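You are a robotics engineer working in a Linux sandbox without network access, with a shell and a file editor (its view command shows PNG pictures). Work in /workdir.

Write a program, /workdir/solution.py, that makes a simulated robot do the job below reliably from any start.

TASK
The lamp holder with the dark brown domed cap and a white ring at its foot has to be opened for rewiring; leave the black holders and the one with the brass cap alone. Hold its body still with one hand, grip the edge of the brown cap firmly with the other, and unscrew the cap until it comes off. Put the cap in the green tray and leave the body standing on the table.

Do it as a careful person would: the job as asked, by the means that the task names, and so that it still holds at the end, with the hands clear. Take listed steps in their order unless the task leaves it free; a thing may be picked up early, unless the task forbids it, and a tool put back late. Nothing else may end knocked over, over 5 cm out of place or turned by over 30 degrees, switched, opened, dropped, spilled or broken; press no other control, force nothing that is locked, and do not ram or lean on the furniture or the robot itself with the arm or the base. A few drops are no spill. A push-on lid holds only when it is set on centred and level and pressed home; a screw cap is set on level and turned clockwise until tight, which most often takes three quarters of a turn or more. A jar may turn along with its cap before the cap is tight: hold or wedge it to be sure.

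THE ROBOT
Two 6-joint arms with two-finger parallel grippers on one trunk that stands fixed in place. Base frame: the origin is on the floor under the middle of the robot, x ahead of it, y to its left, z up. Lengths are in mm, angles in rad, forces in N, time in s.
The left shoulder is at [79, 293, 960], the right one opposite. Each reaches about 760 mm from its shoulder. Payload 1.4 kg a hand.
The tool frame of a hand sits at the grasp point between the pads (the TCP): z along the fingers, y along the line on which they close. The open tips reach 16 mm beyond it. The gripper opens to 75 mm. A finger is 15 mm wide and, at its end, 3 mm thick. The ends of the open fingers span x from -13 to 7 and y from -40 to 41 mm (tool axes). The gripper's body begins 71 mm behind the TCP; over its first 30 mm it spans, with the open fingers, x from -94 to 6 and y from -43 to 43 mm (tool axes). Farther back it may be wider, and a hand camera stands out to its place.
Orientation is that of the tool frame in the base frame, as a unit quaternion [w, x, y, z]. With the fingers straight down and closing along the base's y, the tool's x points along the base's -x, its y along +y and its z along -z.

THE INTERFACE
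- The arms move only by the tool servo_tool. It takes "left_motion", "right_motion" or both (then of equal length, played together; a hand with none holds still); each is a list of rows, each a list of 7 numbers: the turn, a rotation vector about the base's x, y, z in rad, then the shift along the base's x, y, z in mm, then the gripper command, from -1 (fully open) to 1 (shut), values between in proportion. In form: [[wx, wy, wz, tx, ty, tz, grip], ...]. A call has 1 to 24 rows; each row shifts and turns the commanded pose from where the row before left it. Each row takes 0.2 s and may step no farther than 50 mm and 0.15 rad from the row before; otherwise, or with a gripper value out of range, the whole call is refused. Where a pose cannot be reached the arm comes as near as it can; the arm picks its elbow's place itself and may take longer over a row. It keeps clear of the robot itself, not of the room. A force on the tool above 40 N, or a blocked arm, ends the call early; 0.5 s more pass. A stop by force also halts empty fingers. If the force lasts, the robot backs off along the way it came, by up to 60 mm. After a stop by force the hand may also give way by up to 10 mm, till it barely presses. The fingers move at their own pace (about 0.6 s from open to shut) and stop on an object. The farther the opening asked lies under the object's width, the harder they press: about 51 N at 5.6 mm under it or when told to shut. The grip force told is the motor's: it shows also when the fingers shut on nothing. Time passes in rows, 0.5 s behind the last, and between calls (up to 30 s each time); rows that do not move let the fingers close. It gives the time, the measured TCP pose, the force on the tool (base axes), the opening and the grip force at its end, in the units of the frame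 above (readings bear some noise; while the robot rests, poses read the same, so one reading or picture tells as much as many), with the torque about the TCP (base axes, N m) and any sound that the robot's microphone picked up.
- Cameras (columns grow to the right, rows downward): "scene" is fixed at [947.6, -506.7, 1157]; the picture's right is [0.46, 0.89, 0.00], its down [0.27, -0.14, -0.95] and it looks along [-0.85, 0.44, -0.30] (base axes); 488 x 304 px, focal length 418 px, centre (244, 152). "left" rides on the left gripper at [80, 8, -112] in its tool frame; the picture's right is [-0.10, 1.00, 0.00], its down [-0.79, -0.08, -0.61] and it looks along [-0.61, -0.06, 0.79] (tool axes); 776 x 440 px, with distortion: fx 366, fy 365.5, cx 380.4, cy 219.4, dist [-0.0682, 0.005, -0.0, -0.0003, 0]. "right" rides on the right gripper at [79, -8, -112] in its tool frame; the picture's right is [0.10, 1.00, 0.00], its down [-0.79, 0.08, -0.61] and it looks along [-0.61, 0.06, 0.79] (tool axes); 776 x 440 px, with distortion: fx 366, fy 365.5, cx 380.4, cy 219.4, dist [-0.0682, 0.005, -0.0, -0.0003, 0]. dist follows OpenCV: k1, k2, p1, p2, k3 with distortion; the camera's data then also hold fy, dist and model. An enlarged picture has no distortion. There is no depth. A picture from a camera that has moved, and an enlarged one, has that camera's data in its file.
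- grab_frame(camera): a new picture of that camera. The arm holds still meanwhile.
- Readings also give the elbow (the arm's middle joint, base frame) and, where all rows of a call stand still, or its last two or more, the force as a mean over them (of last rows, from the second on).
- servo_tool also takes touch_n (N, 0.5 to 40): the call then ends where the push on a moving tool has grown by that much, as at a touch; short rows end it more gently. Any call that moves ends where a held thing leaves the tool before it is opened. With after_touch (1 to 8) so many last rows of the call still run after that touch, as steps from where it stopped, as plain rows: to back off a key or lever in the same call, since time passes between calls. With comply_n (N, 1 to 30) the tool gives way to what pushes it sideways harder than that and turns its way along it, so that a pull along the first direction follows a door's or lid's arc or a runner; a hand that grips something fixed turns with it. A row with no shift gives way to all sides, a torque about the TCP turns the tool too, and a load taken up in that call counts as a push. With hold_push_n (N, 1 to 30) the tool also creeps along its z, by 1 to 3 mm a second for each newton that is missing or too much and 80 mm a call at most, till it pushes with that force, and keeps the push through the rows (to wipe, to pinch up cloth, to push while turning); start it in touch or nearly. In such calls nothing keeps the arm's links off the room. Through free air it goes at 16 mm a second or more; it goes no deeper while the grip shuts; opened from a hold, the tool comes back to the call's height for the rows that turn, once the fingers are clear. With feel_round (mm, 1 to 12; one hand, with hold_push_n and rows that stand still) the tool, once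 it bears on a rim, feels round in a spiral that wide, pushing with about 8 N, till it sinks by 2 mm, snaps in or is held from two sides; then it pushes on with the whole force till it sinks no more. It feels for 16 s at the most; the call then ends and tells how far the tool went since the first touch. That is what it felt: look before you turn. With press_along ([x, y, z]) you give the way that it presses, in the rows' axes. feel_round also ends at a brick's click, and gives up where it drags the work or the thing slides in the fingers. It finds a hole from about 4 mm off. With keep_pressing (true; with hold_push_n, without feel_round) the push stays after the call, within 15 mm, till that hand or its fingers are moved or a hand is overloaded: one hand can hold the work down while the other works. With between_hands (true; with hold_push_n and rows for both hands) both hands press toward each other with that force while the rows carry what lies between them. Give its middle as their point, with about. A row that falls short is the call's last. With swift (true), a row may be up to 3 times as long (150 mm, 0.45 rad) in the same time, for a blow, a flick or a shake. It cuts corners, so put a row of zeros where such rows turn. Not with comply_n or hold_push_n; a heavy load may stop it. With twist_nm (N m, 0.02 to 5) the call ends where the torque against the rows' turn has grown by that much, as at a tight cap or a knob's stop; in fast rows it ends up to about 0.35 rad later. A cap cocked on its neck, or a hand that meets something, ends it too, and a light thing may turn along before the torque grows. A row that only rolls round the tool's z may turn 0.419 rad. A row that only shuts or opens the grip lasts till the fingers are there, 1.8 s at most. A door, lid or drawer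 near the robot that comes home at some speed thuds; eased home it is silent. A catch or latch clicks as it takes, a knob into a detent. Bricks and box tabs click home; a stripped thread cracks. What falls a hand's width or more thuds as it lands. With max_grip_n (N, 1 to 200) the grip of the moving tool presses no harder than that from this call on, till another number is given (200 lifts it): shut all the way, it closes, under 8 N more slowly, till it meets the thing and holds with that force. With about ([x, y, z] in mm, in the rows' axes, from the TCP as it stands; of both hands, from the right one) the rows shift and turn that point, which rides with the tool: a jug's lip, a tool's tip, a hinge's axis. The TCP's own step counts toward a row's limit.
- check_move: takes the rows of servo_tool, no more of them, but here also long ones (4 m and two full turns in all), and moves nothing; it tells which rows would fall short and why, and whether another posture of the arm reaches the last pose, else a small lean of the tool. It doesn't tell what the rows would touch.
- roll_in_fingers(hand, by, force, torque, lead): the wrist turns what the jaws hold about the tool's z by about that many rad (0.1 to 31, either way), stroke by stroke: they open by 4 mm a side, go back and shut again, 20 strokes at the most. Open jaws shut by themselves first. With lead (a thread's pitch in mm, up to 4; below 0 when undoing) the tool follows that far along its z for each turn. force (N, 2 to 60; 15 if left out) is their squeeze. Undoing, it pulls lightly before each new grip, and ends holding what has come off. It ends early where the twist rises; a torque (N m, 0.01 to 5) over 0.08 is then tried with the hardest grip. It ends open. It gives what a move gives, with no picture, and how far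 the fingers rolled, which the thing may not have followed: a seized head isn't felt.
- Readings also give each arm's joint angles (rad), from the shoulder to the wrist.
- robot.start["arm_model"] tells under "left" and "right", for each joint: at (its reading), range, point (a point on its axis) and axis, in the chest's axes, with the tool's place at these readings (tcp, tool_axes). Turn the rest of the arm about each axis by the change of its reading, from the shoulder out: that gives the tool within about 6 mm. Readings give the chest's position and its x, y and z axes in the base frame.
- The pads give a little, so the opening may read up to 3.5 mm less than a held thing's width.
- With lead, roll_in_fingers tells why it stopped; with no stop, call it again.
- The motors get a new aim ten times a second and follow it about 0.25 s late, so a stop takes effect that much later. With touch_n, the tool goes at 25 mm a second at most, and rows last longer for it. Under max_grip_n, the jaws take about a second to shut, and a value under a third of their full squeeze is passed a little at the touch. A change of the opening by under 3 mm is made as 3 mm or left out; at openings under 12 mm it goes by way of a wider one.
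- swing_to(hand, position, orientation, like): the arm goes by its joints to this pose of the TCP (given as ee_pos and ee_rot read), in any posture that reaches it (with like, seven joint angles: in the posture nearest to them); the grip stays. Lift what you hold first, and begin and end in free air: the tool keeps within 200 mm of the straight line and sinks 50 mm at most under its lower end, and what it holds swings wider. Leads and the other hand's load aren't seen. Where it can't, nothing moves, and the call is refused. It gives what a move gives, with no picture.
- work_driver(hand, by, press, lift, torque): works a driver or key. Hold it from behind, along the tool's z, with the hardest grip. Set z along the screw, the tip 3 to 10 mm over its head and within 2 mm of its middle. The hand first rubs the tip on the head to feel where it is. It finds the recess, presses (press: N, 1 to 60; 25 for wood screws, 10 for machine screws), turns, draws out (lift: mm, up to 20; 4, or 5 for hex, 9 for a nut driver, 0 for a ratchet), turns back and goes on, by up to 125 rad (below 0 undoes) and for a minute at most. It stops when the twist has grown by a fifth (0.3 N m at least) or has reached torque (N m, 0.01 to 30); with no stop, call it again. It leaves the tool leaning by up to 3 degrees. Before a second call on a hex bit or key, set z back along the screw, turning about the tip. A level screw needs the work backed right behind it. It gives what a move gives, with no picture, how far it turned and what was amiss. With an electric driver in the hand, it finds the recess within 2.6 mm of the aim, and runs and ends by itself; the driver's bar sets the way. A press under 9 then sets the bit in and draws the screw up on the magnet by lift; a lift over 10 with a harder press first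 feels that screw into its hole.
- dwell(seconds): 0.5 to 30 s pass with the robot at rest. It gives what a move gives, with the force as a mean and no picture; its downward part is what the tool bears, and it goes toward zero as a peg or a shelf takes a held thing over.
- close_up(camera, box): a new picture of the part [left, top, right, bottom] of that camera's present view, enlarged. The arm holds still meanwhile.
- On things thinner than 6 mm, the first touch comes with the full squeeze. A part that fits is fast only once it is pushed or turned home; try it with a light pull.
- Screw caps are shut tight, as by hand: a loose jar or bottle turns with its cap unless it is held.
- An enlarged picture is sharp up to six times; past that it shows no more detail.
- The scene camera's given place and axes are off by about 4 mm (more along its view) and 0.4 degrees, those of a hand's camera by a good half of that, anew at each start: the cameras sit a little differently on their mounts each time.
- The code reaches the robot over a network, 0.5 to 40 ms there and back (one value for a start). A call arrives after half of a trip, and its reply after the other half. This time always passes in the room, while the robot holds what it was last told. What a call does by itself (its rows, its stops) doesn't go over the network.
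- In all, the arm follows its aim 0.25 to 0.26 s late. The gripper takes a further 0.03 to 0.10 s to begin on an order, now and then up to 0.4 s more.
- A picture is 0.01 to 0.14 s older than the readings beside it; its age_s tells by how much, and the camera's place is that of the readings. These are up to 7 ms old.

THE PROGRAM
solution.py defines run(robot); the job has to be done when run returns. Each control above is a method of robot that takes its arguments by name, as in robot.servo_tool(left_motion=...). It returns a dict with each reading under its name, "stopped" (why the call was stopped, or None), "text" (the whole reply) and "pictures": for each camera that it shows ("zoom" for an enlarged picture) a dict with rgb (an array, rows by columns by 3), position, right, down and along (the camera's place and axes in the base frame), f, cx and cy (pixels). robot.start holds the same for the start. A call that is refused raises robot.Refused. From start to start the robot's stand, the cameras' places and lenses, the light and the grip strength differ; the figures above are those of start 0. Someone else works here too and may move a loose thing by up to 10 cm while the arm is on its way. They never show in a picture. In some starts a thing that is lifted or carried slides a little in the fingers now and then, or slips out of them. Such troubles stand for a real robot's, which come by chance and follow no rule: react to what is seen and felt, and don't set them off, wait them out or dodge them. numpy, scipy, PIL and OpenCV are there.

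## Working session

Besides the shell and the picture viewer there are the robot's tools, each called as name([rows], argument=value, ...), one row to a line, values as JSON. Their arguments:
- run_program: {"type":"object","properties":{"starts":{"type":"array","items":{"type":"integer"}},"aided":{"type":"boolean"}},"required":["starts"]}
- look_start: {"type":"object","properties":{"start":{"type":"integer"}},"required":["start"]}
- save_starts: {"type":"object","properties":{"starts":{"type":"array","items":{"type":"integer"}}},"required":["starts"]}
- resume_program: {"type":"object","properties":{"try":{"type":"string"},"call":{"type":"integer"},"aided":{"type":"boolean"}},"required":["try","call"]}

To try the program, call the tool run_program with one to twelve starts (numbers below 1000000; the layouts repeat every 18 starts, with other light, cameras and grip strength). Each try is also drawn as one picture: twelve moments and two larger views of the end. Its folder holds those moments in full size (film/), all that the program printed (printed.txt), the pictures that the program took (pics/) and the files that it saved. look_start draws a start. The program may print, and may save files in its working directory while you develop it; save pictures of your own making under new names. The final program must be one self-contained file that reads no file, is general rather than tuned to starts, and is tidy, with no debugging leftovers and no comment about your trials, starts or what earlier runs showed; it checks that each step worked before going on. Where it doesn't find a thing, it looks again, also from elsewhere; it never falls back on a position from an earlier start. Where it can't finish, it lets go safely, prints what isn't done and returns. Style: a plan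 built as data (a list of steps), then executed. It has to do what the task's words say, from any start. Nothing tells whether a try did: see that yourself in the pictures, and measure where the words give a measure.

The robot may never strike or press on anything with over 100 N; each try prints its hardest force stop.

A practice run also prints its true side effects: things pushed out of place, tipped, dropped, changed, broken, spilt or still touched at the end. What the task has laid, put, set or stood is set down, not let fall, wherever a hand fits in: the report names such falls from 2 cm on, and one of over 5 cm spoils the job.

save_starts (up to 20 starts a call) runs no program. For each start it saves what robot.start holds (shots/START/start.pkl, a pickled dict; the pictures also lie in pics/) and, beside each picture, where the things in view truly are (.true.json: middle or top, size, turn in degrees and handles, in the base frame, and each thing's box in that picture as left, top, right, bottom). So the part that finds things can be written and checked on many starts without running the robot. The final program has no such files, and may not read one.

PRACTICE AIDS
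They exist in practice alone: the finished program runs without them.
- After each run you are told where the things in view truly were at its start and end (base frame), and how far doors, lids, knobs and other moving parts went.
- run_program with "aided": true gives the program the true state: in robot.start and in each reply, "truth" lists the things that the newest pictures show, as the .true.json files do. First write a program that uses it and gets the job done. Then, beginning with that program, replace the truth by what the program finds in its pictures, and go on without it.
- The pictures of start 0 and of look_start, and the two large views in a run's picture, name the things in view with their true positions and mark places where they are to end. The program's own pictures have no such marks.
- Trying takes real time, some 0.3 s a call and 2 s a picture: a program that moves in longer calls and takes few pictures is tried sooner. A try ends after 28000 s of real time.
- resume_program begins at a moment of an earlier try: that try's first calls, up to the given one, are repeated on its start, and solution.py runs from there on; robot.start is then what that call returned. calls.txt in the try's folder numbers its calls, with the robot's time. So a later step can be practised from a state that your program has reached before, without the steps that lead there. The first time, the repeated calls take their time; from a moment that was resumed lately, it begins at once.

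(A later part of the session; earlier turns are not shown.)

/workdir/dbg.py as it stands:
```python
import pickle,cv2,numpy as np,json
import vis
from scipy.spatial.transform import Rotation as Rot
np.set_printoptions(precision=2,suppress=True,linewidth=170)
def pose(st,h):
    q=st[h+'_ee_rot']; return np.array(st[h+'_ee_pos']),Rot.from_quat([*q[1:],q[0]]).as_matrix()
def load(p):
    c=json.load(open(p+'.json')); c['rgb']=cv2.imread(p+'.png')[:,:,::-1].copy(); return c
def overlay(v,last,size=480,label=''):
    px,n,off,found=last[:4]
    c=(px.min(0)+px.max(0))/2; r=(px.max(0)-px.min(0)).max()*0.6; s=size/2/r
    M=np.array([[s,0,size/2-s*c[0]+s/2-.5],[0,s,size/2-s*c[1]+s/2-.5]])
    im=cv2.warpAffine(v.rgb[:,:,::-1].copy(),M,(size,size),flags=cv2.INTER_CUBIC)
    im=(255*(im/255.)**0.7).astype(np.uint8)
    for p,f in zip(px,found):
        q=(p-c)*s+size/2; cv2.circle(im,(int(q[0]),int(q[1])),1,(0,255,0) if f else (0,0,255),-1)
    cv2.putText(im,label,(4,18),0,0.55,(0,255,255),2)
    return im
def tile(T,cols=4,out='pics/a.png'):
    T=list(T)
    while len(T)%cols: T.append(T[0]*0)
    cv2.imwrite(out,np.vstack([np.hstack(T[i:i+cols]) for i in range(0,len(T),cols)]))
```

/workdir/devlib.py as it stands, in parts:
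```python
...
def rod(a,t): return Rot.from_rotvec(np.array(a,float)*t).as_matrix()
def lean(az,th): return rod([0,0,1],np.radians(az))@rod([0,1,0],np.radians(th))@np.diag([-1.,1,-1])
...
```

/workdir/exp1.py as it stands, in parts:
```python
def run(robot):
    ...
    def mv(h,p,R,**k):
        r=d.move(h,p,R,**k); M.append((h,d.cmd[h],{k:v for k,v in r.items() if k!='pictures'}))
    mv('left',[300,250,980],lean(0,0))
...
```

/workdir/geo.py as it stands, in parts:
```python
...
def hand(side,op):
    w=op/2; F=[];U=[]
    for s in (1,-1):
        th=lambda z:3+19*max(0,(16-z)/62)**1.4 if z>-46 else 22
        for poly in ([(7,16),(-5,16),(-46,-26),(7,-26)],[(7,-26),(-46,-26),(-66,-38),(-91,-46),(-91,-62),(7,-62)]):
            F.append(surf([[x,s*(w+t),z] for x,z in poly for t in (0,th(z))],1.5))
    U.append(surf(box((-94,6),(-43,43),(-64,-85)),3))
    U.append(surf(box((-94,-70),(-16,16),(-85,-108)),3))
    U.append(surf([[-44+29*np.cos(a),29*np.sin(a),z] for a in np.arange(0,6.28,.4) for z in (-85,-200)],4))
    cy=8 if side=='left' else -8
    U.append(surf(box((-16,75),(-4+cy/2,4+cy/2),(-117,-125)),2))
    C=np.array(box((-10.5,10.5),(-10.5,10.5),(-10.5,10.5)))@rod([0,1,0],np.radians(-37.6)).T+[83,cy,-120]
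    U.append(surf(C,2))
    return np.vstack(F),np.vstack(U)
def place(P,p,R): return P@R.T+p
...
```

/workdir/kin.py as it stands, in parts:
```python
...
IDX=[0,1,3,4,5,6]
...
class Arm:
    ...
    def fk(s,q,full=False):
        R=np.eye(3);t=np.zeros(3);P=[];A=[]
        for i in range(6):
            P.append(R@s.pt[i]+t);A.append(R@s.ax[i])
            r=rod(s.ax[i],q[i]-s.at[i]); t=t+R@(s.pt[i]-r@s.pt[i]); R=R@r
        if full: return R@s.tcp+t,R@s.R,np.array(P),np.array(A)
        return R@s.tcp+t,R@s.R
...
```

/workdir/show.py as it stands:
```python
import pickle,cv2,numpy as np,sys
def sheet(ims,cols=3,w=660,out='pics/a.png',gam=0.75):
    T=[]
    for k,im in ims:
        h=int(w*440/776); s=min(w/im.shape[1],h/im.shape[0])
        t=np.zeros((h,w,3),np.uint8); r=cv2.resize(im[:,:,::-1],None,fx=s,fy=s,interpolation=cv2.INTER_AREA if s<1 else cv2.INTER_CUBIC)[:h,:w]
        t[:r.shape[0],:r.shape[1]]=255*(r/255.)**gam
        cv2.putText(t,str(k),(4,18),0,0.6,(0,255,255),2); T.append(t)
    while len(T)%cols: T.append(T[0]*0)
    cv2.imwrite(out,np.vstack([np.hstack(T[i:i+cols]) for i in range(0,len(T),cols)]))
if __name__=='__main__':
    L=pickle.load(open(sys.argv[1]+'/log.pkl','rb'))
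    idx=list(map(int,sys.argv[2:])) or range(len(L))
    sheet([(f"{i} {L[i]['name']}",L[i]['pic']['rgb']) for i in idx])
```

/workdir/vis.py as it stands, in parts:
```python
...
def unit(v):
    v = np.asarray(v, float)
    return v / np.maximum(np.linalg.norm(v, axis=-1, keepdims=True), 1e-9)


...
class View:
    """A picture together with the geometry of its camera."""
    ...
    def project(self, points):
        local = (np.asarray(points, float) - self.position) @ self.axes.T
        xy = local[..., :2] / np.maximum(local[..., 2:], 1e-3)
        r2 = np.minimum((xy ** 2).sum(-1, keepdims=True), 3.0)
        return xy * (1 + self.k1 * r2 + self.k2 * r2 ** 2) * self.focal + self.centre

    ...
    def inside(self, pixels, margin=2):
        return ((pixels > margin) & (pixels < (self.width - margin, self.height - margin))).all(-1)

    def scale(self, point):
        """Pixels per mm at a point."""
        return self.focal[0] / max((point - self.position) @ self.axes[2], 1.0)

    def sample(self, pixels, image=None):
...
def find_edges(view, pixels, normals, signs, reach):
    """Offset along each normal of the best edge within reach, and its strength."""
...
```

```bash
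cd /workdir && cat > t9.py <<'E'
import pickle,sys,numpy as np
from kin import *
from dbg import pose
np.set_printoptions(precision=0,suppress=True,linewidth=170)
for s in sys.argv[1:]:
  am,ch,M=pickle.load(open(f'runs/007_start{s}/moves.pkl','rb'))
  S0={'arm_model':am,'chest position':ch}
  A={h:Arm(h,S0) for h in ('left','right')}; last={h:A[h].at for h in A}
  for h,(pc,Rc),st in M:
    q=np.array(st[h+'_joint angles'])[IDX]; t,r,P,Ax=A[h].fk(q,True); p,R=pose(st,h)
    J=np.vstack([np.cross(Ax,t-P).T,Ax.T])
    lag=np.linalg.solve(J,np.r_[pc-p,Rot.from_matrix(Rc@R.T).as_rotvec()])
    print(h[0],'dq',(q-last[h])*1000,'lag',lag*1000,'fk-read',(t-p).round(1).tolist(),np.degrees(Rot.from_matrix(r@R.T).as_rotvec()).round(1).tolist()); last[h]=q
E
python t9.py 1 | cut -c1-150
```

```text
l dq [-394. -253.  221.   41.    3. -390.] lag [-2. -3.  2.  6. -5. -4.] fk-read [-0.1, 0.3, -0.4] [0.0, 0.0, -0.1]
l dq [0. 0. 0. 0. 0. 2.] lag [-1. -3.  2.  6. -5. -3.] fk-read [-0.1, 0.1, -0.4] [0.0, 0.0, 0.0]
l dq [0. 0. 0. 0. 0. 0.] lag [-1. -3.  2.  6. -5. -3.] fk-read [-0.1, 0.1, -0.3] [0.0, 0.0, 0.0]
l dq [-1.  0.  0.  5.  0.  0.] lag [-0. -4.  3.  1. -6. -4.] fk-read [-0.1, 0.0, -0.2] [-0.0, -0.0, -0.1]
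l dq [0. 0. 0. 0. 0. 0.] lag [-0. -4.  3.  1. -6. -4.] fk-read [-0.1, 0.0, -0.2] [-0.0, -0.0, -0.1]
r dq [-163. -294.  379. -235.   63. -161.] lag [ -1. -13.  11.  -7.  10.  -4.] fk-read [0.0, 0.1, 0.1] [-0.0, -0.0, -0.1]
r dq [-677.  215. -114.    5. -424.  774.] lag [ -5.   5.  -4.  -6. -11.   4.] fk-read [-0.1, -0.4, -0.5] [-0.1, -0.1, -0.0]
r dq [ 527.  -70.   95. -211.   63.  561.] lag [ 4. -2. -1. -7.  8.  7.] fk-read [-0.1, -0.2, -0.9] [-0.1, 0.1, -0.1]
r dq [ 0.  0.  0.  0. -2.  0.] lag [ 3. -1. -1. -7.  8.  7.] fk-read [-0.1, -0.0, -0.7] [-0.0, 0.1, -0.1]
r dq [0. 0. 0. 0. 0. 0.] lag [ 3. -1. -1. -7.  8.  7.] fk-read [-0.1, -0.0, -0.7] [-0.0, 0.1, -0.1]
r dq [ 0.  0.  0.  0.  3. -2.] lag [ 2. -1. -1. -6.  4.  6.] fk-read [-0.1, -0.3, -0.8] [0.0, 0.1, -0.0]
r dq [0. 0. 0. 0. 0. 0.] lag [ 2. -1. -1. -6.  4.  6.] fk-read [-0.2, -0.3, -0.8] [0.0, 0.1, -0.0]
r dq [ -740.   258.  -219.   459.    74. -1026.] lag [ -1.  13. -12.   3.   8.  -6.] fk-read [0.2, -0.0, 0.1] [-0.0, -0.1, -0.0]
l dq [  678.   368.    16. -1217.  -276.  -412.] lag [ 1.  9. -7. -9. -7. -8.] fk-read [-0.0, 0.4, -0.3] [0.0, 0.0, 0.1]
l dq [  70.  162.    3. -364.   12.   80.] lag [ 1. 11.  1. -8.  2.  1.] fk-read [0.2, 0.4, 0.2] [0.0, -0.1, 0.0]
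l dq [ -92.   96. -204.  262. -425. -336.] lag [ -4.  14. -14.  15. -10. -11.] fk-read [0.1, 0.1, 0.7] [-0.0, 0.0, 0.0]
l dq [  49.  -45.  136. -177.  242.  211.] lag [  1. -12.   9. -16.   0.   3.] fk-read [-0.2, 0.2, -0.4] [0.1, 0.1, -0.0]
l dq [ 62. -30.  77. -99. 271. 180.] lag [  5. -18.  10. -15.  10.   5.] fk-read [-0.1, 0.6, -0.7] [0.1, 0.0, 0.1]
l dq [ 76.  -5.  10. -16. 296. 171.] lag [  2. -15.   3.  -3.   1.   2.] fk-read [-0.7, -0.2, -0.2] [0.0, 0.1, -0.1]
l dq [ -67.   -2.    7.   -3. -275. -156.] lag [ -3. -11.  -8.   4. -10. -10.] fk-read [-0.0, 0.1, -0.0] [0.0, -0.0, 0.1]
l dq [ -68.   12.  -73.   83. -287. -185.] lag [ -2.  13. -12.  17.  -5.  -9.] fk-read [-0.1, 0.1, -0.3] [0.0, -0.0, -0.1]
l dq [ -52.   72. -160.  218. -247. -223.] lag [-4. 12. -8.  6. -9. -9.] fk-read [-0.2, 0.3, -0.2] [0.1, -0.0, 0.0]
l dq [ 185.  -82.  225. -294.  802.  562.] lag [  4. -15.   5.  -8.   7.   4.] fk-read [-0.8, -0.1, -0.3] [0.0, 0.1, -0.1]
l dq [-185.   84. -227.  291. -806. -562.] lag [ -3.  10.  -5.   9.  -4. -10.] fk-read [-0.7, 0.2, -0.4] [0.1, -0.1, -0.0]
l dq [ -2.  15.   2. -14.   0.   2.] lag [-3. 12.  5. -6. -6. -9.] fk-read [-0.1, 0.6, 0.1] [0.0, 0.1, 0.1]
l dq [ 0.  9.  0. -7.  0.  0.] lag [ -3.   9.   8.  -9.  -7. -10.] fk-read [0.0, 0.5, 0.2] [-0.0, 0.1, 0.1]
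l dq [ 0.  4.  3. -7.  0. -2.] lag [ -2.  12.   8. -10.  -6.  -9.] fk-read [-0.3, 0.4, -0.5] [0.1, 0.1, 0.0]
l dq [ 0. -2. -2. 11.  0.  0.] lag [-3. -5. -4.  9. -9. -9.] fk-read [0.1, 0.2, 0.4] [-0.1, 0.0, -0.1]
l dq [  9.   7. -38.  10.   2.   2.] lag [ 3. 14. -6.  8.  3.  1.] fk-read [-0.4, 0.3, -0.8] [0.1, 0.1, 0.0]
l dq [  5.   9. -11.   4.   0.   3.] lag [  3.  12. -10.   8.   5.   1.] fk-read [-0.5, -0.2, -0.0] [-0.0, -0.0, -0.1]
l dq [-12.  -2.  37.   0.   0.  -5.] lag [ -4. -20.  12.  -6.  -7. -10.] fk-read [-0.2, 0.5, -0.4] [0.1, -0.1, 0.0]
l dq [-16.   0. -31.  15. -11. -12.] lag [-3.  5. -6.  8. -9. -9.] fk-read [0.1, -0.0, 0.4] [-0.1, -0.0, 0.0]
l dq [ -5.   3. -13.   9.  -3.  -4.] lag [-3.  9. -5.  9. -9. -9.] fk-read [-0.0, 0.3, 0.2] [-0.0, -0.0, 0.1]
l dq [ 12.  -1.  42. -18.   2.   5.] lag [  5. -22.  15. -18.   4.   2.] fk-read [0.2, 0.2, 0.0] [-0.1, -0.1, 0.0]
```

```bash
cd /workdir && python - <<'E'
import pickle
from show import sheet
ims=[]
for s in (0,2,15):
    L=pickle.load(open(f'runs/007_start{s}/log.pkl','rb'))
    ims+=[(f"{s} {i} {L[i]['name']}",L[i]['pic']['rgb']) for i in (0,3,4,5)]
sheet(ims,cols=4,w=500,gam=1)
E
```

```text
(no output)
```

View /workdir/pics/a.png

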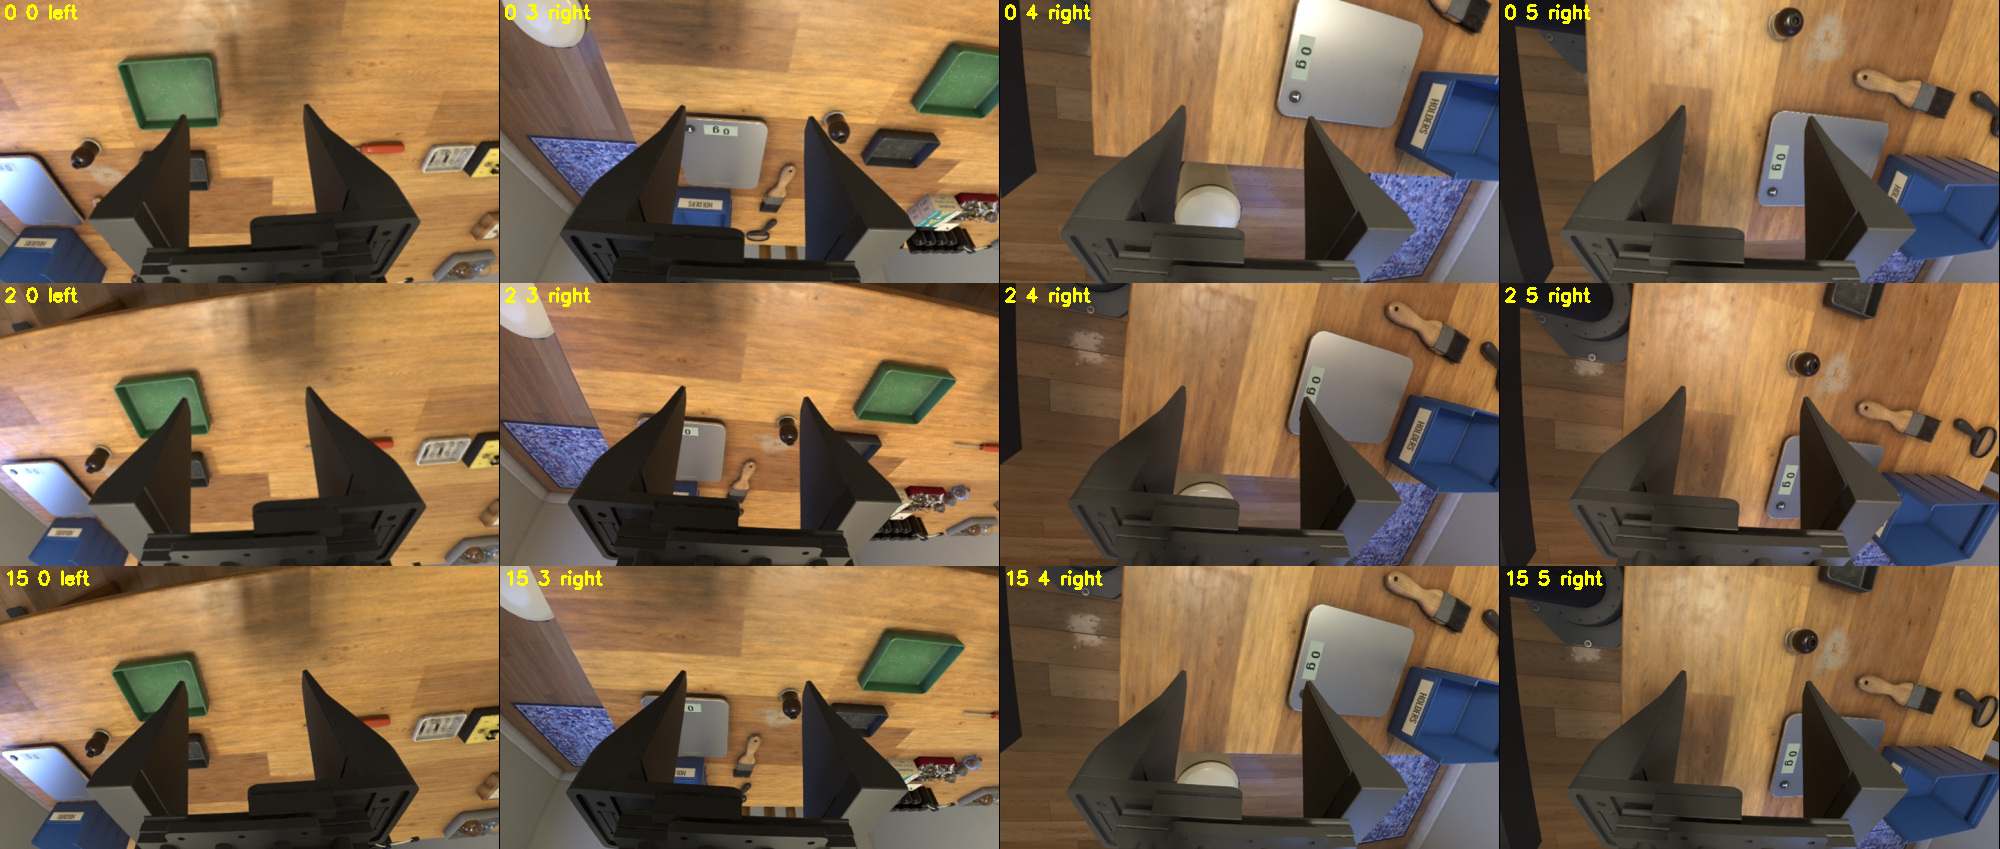

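```bash
cd /workdir && python - <<'E'
import pickle,cv2,numpy as np
import vis
from dbg import *
T=[]
for s in (0,2,9):
    L=pickle.load(open(f'runs/007_start{s}/log.pkl','rb'))
    for i in (2,7):
        e=L[i]; h=e['name'].split('_')[0]; p,R=pose(e['st'],h); w=e['st'][h+'_opening']/2
        v=vis.View(e['pic'])
        for sg in (1,-1):
            c=v.project(p+R@[3,sg*(w+2),8]); r=60; k=320/2/r
            M=np.array([[k,0,160-k*c[0]+k/2-.5],[0,k,160-k*c[1]+k/2-.5]])
            im=cv2.warpAffine(v.rgb[:,:,::-1].copy(),M,(320,320),flags=cv2.INTER_CUBIC); im=(255*(im/255.)**0.6).astype(np.uint8)
            for P in ([7,0,16],[-5,0,16],[7,3,16],[-15,0,6],[7,0,0],[7,4,0]):
                q=(v.project(p+R@(np.array(P)*[1,sg,1]+[0,sg*w,0]))-c)*k+160; cv2.circle(im,tuple(q.astype(int).tolist()),2,(0,255,0),-1)
            T.append(im)
print(v.rgb.shape,v.focal,v.scale(p))
tile(T,4)
E
```

```text
(443, 776, 3) [842.7 842.7] 6.163920573423266
```

View /workdir/pics/a.png

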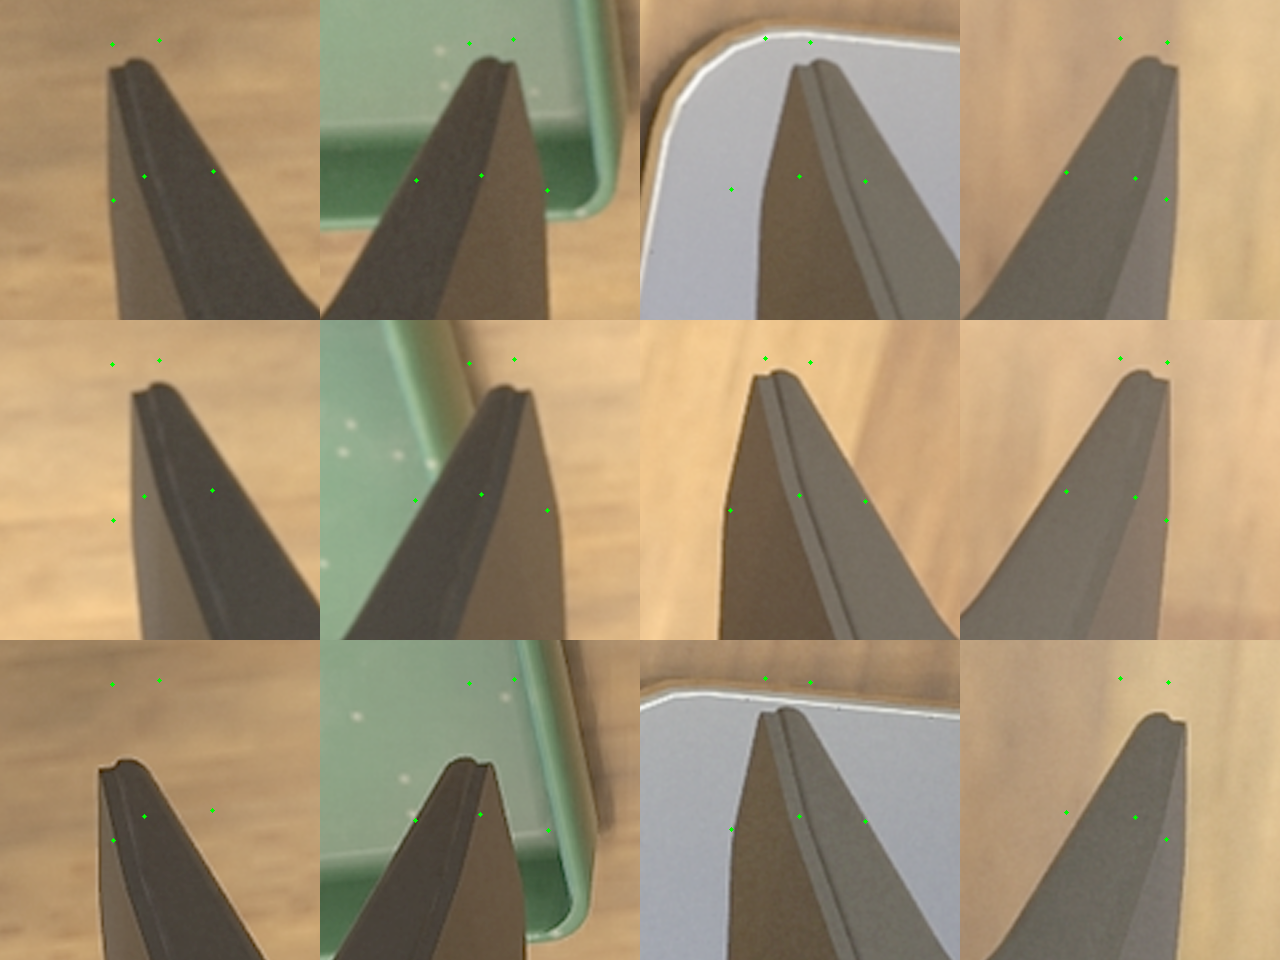

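```bash
cd /workdir && cat > t10.py <<'E'
import pickle,cv2,numpy as np
import vis
from dbg import *
from scipy.optimize import least_squares
D=[]
for s in (0,1,2,5,9,15):
    L=pickle.load(open(f'runs/007_start{s}/log.pkl','rb'))
    for i in (1,2,6,7):
        e=L[i]; h=e['name'].split('_')[0]; D.append(((s,h),vis.View(e['pic']),*pose(e['st'],h),e['st'][h+'_opening']/2))
for s in range(18):
    S=pickle.load(open(f'shots/{s}/start.pkl','rb'))
    for h in ('left','right'): D.append(((s,h),vis.View(S['pictures'][h]),*pose(S,h),S[h+'_opening']/2))
keys=sorted({d[0] for d in D})
def model(m,w):
    ax,az,bx,bz,sl,g,t0,t1,tz=m
    A=np.array([ax,g,az]);B=np.array([bx,g,bz]);C=B+22*np.array([-np.sin(sl),0,-np.cos(sl)])
    O0=np.array([ax,t0,az]);O1=np.array([ax,t1,az-20])
    P=[];N=[]
    for a,b,n,lo,hi,k in ((A,B,[0,-1,0],.1,.9,10),(B,C,[0,-1,0],.1,1,8),(O0,O1,[0,1,0],.08,1,16),(A+[0,0,tz],O0+[0,0,tz],[.7,0,.7],.35,.75,4)):
        t=np.linspace(lo,hi,k)[:,None]; P.append(a+t*(b-a)); 
        d=vis.unit(b-a); n=np.array(n,float); N.append(np.tile(vis.unit(n-(n@d)*d),(k,1)))
    P=np.vstack(P)+[0,w,0];N=np.vstack(N)
    T=np.vstack([np.tile(vis.unit(b-a),(k,1)) for a,b,k in ((A,B,10),(B,C,8),(O0,O1,16),(A,O0,4))])
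    f=np.array([1,-1,1.])
    return np.vstack([P,P*f]),np.vstack([N,N*f]),np.vstack([T,T*f])
def normals(v,P,N,T):
    px=v.project(P); a=vis.unit(v.project(P+.1*T)-px); n=np.c_[-a[:,1],a[:,0]]
    return px,n*np.sign(((v.project(P+.1*N)-px)*n).sum(1))[:,None]
m=np.array([5.5,15.5,-7,15.5,0.8,0,2.3,5,0.3]); off={k:np.zeros(3) for k in keys}
for k in keys:
    d=[d for d in D if d[0]==k][0]; _,v,p,R,w=d
    P,N,T=model(m,w); P,N,T=p+P@R.T,N@R.T,T@R.T
    px,n=normals(v,P,N,T); g=np.arange(-7,7.1,.7); sh=np.stack(np.meshgrid(g,g,[-4,0,4]),-1).reshape(-1,3)@v.axes
    pl=v.project(P+sh[:,None]); t=v.tone.mean(-1); gap=.6*v.scale(p)
    sc=(v.sample(pl+gap*n,t)-v.sample(pl-gap*n,t)).clip(-.2,.5).mean(1); off[k]=sh[sc.argmax()]@R
for reach in (1.2,0.8,0.5,0.4,0.4):
    O=[]
    for k,v,p,R,w in D:
        P,N,T=model(m,w); px,n=normals(v,p+(P+off[k])@R.T,N@R.T,T@R.T)
        o,st=vis.find_edges(v,px,n,np.ones(len(px)),max(1.6,reach*v.scale(p)))
        O.append((px+n*o[:,None],n,np.clip((st-.05)/.3,0,1)*v.inside(px,4)))
    def res(x):
        r=[x[9:]/2.0]
        for (k,v,p,R,w),(q,n,wt) in zip(D,O):
            P=model(x[:9],w)[0]+x[9:].reshape(-1,3)[keys.index(k)]
            r.append(((v.project(p+P@R.T)-q)*n).sum(1)*wt/0.5)
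        r.append([(x[1]-x[3])*20,(x[1]-16)*0.0])
        return np.concatenate(r)
    sol=least_squares(res,np.r_[m,np.concatenate([off[k] for k in keys])],loss='soft_l1',max_nfev=6)
    m=sol.x[:9]; off=dict(zip(keys,sol.x[9:].reshape(-1,3))); print(m,sol.cost,len(sol.fun),flush=True)
o=np.array(list(off.values())); print(o.mean(0),o.std(0))
for k in keys[:8]: print(k,off[k])
pickle.dump((m,off),open('fing.pkl','wb'))
E
time python t10.py
```

```text
[ 4.92 15.83 -6.84 15.63  0.68 -0.12  2.67  5.88 -0.05] 3655.463324501759 4670
[ 4.38 16.6  -6.94 16.56  0.71  0.07  2.76  6.37 -0.06] 2262.8795584654085 4670
[ 4.4  16.58 -6.91 16.59  0.71  0.05  2.75  6.31 -0.09] 1746.847949466831 4670
[ 5.55 15.48 -5.72 15.48  0.71  0.06  2.75  6.31 -0.13] 1640.3427893439025 4670
[ 5.55 15.48 -5.71 15.49  0.71  0.06  2.75  6.31 -0.12] 1636.0903719127423 4670
[-0.04 -0.09  0.01] [2.05 1.22 1.9 ]
(0, 'left') [-0.14 -0.32  1.03]
(0, 'right') [ 2.36  1.14 -3.1 ]
(1, 'left') [-3.91 -0.08 -0.11]
(1, 'right') [-3.12  1.19  2.43]
(2, 'left') [ 0.12  1.09 -0.45]
(2, 'right') [-0.52 -0.13  2.77]
(3, 'left') [-1.64 -0.79 -2.61]
(3, 'right') [ 0.72 -0.14  2.47]
real	0m30.047s
user	0m33.669s
sys	0m0.451s
```

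```bash
cd /workdir && sed -i 's/\[(7,16),(-5,16),(-46,-26),(7,-26)\],\[(7,-26),(-46,-26),(-66,-38),(-91,-46),(-91,-62),(7,-62)\]/[(5.5,15.5),(-5.7,15.5),(-44,-26),(5.5,-26)],[(5.5,-26),(-44,-26),(-66,-38),(-91,-46),(-91,-62),(5.5,-62)]/' geo.py && cat > t11.py <<'E'
from geo import *
HF,HU=hand('right',33)
C={op:hand('left',op) for op in (33,42,52)}
for th1,past1 in ((32,4),(34,4),(34,7),(36,4)):
    R=lean(180,th1); p=np.array([past1,0,0])-R@[5.5,0,15.5]; p[2]=0.5-(R@[-5.7,0,15.5])[2]
    T=cKDTree(np.vstack([place(HF,p,R),place(HU,p,R)]))
    print('hold',th1,past1,'base corner z %.1f'%(p+R@[-91,0,-46])[2],' rel',*[f'{a:5d}' for a in range(-45,46,10)])
    for th2,past2 in ((-58,-1),(-61,-1),(-61,1),(-64,-1)):
        o=[]
        for rel in range(-45,46,10):
            R2=lean(180+rel,th2); p2=np.array([0,0,36.])+rod([0,0,1],np.radians(rel))@[-past2,0,0]-R2@[5.5,0,15.5]
            a=b=99
            for op in C:
                c=place(np.vstack(C[op]),p2,R2); m=(np.hypot(c[:,0],c[:,1])<130); d=T.query(c[m],distance_upper_bound=25)[0].clip(0,25); lo=c[m,2]<70
                a=min(a,d[lo].min()); b=min(b,d[~lo].min())
            o.append(f'{a:2.0f}/{b:2.0f}')
        print(f'      {th2:4d} past {past2:2d} cam z {c[np.hypot(c[:,0],c[:,1])>60,2].min():3.0f}     ',*o)
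E
time python t11.py
```

```text
hold 32 4 base corner z 7.5  rel   -45   -35   -25   -15    -5     5    15    25    35    45
       -58 past -1 cam z  31       0/ 6  0/ 4  3/ 2  7/ 0 11/ 0 11/ 0  7/ 0  3/ 0  0/ 0  0/ 0
       -61 past -1 cam z  22       0/10  0/ 9  3/ 7  7/ 5 11/ 2 11/ 0  7/ 0  3/ 1  0/ 1  0/ 1
       -61 past  1 cam z  22       0/ 9  0/ 7  1/ 5  5/ 3  9/ 1  9/ 0  5/ 1  1/ 0  0/ 0  0/ 0
       -64 past -1 cam z  13       0/14  0/14  3/12  7/11 11/ 8 11/ 5  7/ 2  3/ 3  0/ 4  0/ 4
hold 34 4 base corner z 3.8  rel   -45   -35   -25   -15    -5     5    15    25    35    45
       -58 past -1 cam z  31       0/11  0/ 9  4/ 7  8/ 4 12/ 2 12/ 0  8/ 0  4/ 0  0/ 0  0/ 0
       -61 past -1 cam z  22       0/15  1/14  4/12  8/10 12/ 7 12/ 4  8/ 1  4/ 1  1/ 1  0/ 1
       -61 past  1 cam z  22       0/14  0/12  2/10  6/ 8 10/ 5 10/ 2  6/ 1  2/ 1  0/ 1  0/ 1
       -64 past -1 cam z  13       0/16  1/19  4/17  8/16 12/13 12/10  8/ 7  4/ 4  1/ 3  0/ 4
hold 34 7 base corner z 3.8  rel   -45   -35   -25   -15    -5     5    15    25    35    45
       -58 past -1 cam z  31       0/ 8  0/ 6  1/ 4  5/ 1  9/ 0  9/ 0  5/ 0  1/ 0  0/ 0  0/ 0
       -61 past -1 cam z  22       0/12  0/11  1/ 9  5/ 7  9/ 4  9/ 2  5/ 0  1/ 1  0/ 1  0/ 1
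       -61 past  1 cam z  22       0/11  0/ 9  0/ 7  4/ 5  8/ 2  8/ 1  4/ 0  0/ 1  0/ 0  0/ 1
       -64 past -1 cam z  13       0/13  0/16  1/14  5/13  9/10  9/ 7  5/ 4  1/ 3  0/ 4  0/ 4
hold 36 4 base corner z 0.1  rel   -45   -35   -25   -15    -5     5    15    25    35    45
       -58 past -1 cam z  31       0/11  1/12  5/12  9/ 9 13/ 6 13/ 3  9/ 1  5/ 0  1/ 0  0/ 0
       -61 past -1 cam z  22       0/15  1/16  5/16  9/15 13/12 13/ 9  9/ 6  5/ 3  1/ 1  0/ 1
       -61 past  1 cam z  22       0/13  0/15  3/15  7/13 11/10 11/ 7  7/ 4  3/ 1  0/ 0  0/ 0
       -64 past -1 cam z  13       0/18  1/20  5/20  9/21 13/18 13/15  9/12  5/ 9  1/ 6  0/ 4
real	0m22.400s
user	0m22.276s
sys	0m0.211s
```

```bash
cd /workdir && cat > t11.py <<'E'
from geo import *
HF,HU=hand('right',30)
C={op:hand('left',op) for op in (33,42,52)}
for th1,past1 in ((38,3),(40,3),(42,3),(44,3)):
    R=lean(180,th1); p=np.array([past1,0,0])-R@[5.5,0,15.5]; p[2]=2-(R@[-91,0,-46])[2]
    T=cKDTree(np.vstack([place(HF,p,R),place(HU,p,R)]))
    print('hold',th1,past1,'corner A z %.1f'%(p+R@[5.5,0,15.5])[2],' rel',*[f'{a:5d}' for a in range(-35,36,10)])
    for th2,past2 in ((-54,-2),(-57,-2),(-60,-2),(-60,-4),(-63,-2)):
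        o=[]
        for rel in range(-35,36,10):
            R2=lean(180+rel,th2); p2=np.array([0,0,36.])+rod([0,0,1],np.radians(rel))@[-past2,0,0]-R2@[5.5,0,15.5]
            a=b=99
            for op in C:
                c=place(np.vstack(C[op]),p2,R2); m=(np.hypot(c[:,0],c[:,1])<130); d=T.query(c[m],distance_upper_bound=25)[0].clip(0,25); lo=c[m,2]<70
                a=min(a,d[lo].min()); b=min(b,d[~lo].min())
            o.append(f'{a:2.0f}/{b:2.0f}')
        print(f'      {th2:4d} past {past2:2d} cam z {c[np.hypot(c[:,0],c[:,1])>60,2].min():3.0f}     ',*o)
E
time python t11.py
```

```text
hold 38 3 corner A z 12.9  rel   -35   -25   -15    -5     5    15    25    35
       -54 past -2 cam z  42       0/11  4/12  8/11 12/ 9 12/ 7  8/ 5  4/ 3  0/ 1
       -57 past -2 cam z  33       0/13  4/15  8/16 12/13 12/10  8/ 8  4/ 6  0/ 4
       -60 past -2 cam z  25       0/17  4/19  8/20 12/18 12/16  8/13  4/10  0/ 8
       -60 past -4 cam z  25       2/19  6/20 10/22 13/20 13/17 10/14  6/11  2/ 9
       -63 past -2 cam z  16       0/22  4/24  8/25 12/24 12/21  8/18  4/15  0/12
hold 40 3 corner A z 16.9  rel   -35   -25   -15    -5     5    15    25    35
       -54 past -2 cam z  42       0/13  3/15  7/17 10/15 10/13  7/10  3/ 8  0/ 6
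       -57 past -2 cam z  33       0/16  3/18  7/20 10/19 10/17  7/14  3/12  0/ 9
       -60 past -2 cam z  25       0/20  3/23  7/25 10/24 10/22  7/19  3/15  0/13
       -60 past -4 cam z  25       0/21  5/24  8/25 12/25 12/23  8/20  5/17  0/14
       -63 past -2 cam z  16       0/21  3/25  7/25 10/25 10/25  7/24  3/21  0/17
hold 42 3 corner A z 20.9  rel   -35   -25   -15    -5     5    15    25    35
       -54 past -2 cam z  42       0/17  1/19  5/21  8/20  8/18  5/16  1/13  0/11
       -57 past -2 cam z  33       0/18  1/22  5/25  8/25  8/23  5/20  1/17  0/14
       -60 past -2 cam z  25       0/19  2/23  5/25  8/25  8/25  5/24  2/21  0/18
       -60 past -4 cam z  25       0/20  3/25  6/25  9/25  9/25  6/25  3/23  0/19
       -63 past -2 cam z  16       0/20  2/25  5/25  8/25  8/25  5/25  2/25  0/20
hold 44 3 corner A z 24.8  rel   -35   -25   -15    -5     5    15    25    35
       -54 past -2 cam z  42       0/16  0/20  3/24  6/25  6/24  3/21  0/19  0/16
       -57 past -2 cam z  33       0/17  0/21  3/25  6/25  6/25  3/25  0/21  0/17
       -60 past -2 cam z  25       0/18  0/22  3/25  6/25  6/25  3/25  0/22  0/18
       -60 past -4 cam z  25       0/19  2/24  4/25  7/25  7/25  4/25  2/24  0/19
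       -63 past -2 cam z  16       0/19  0/24  3/25  6/25  6/25  3/25  0/24  0/19
real	0m19.394s
user	0m19.173s
sys	0m0.170s
```

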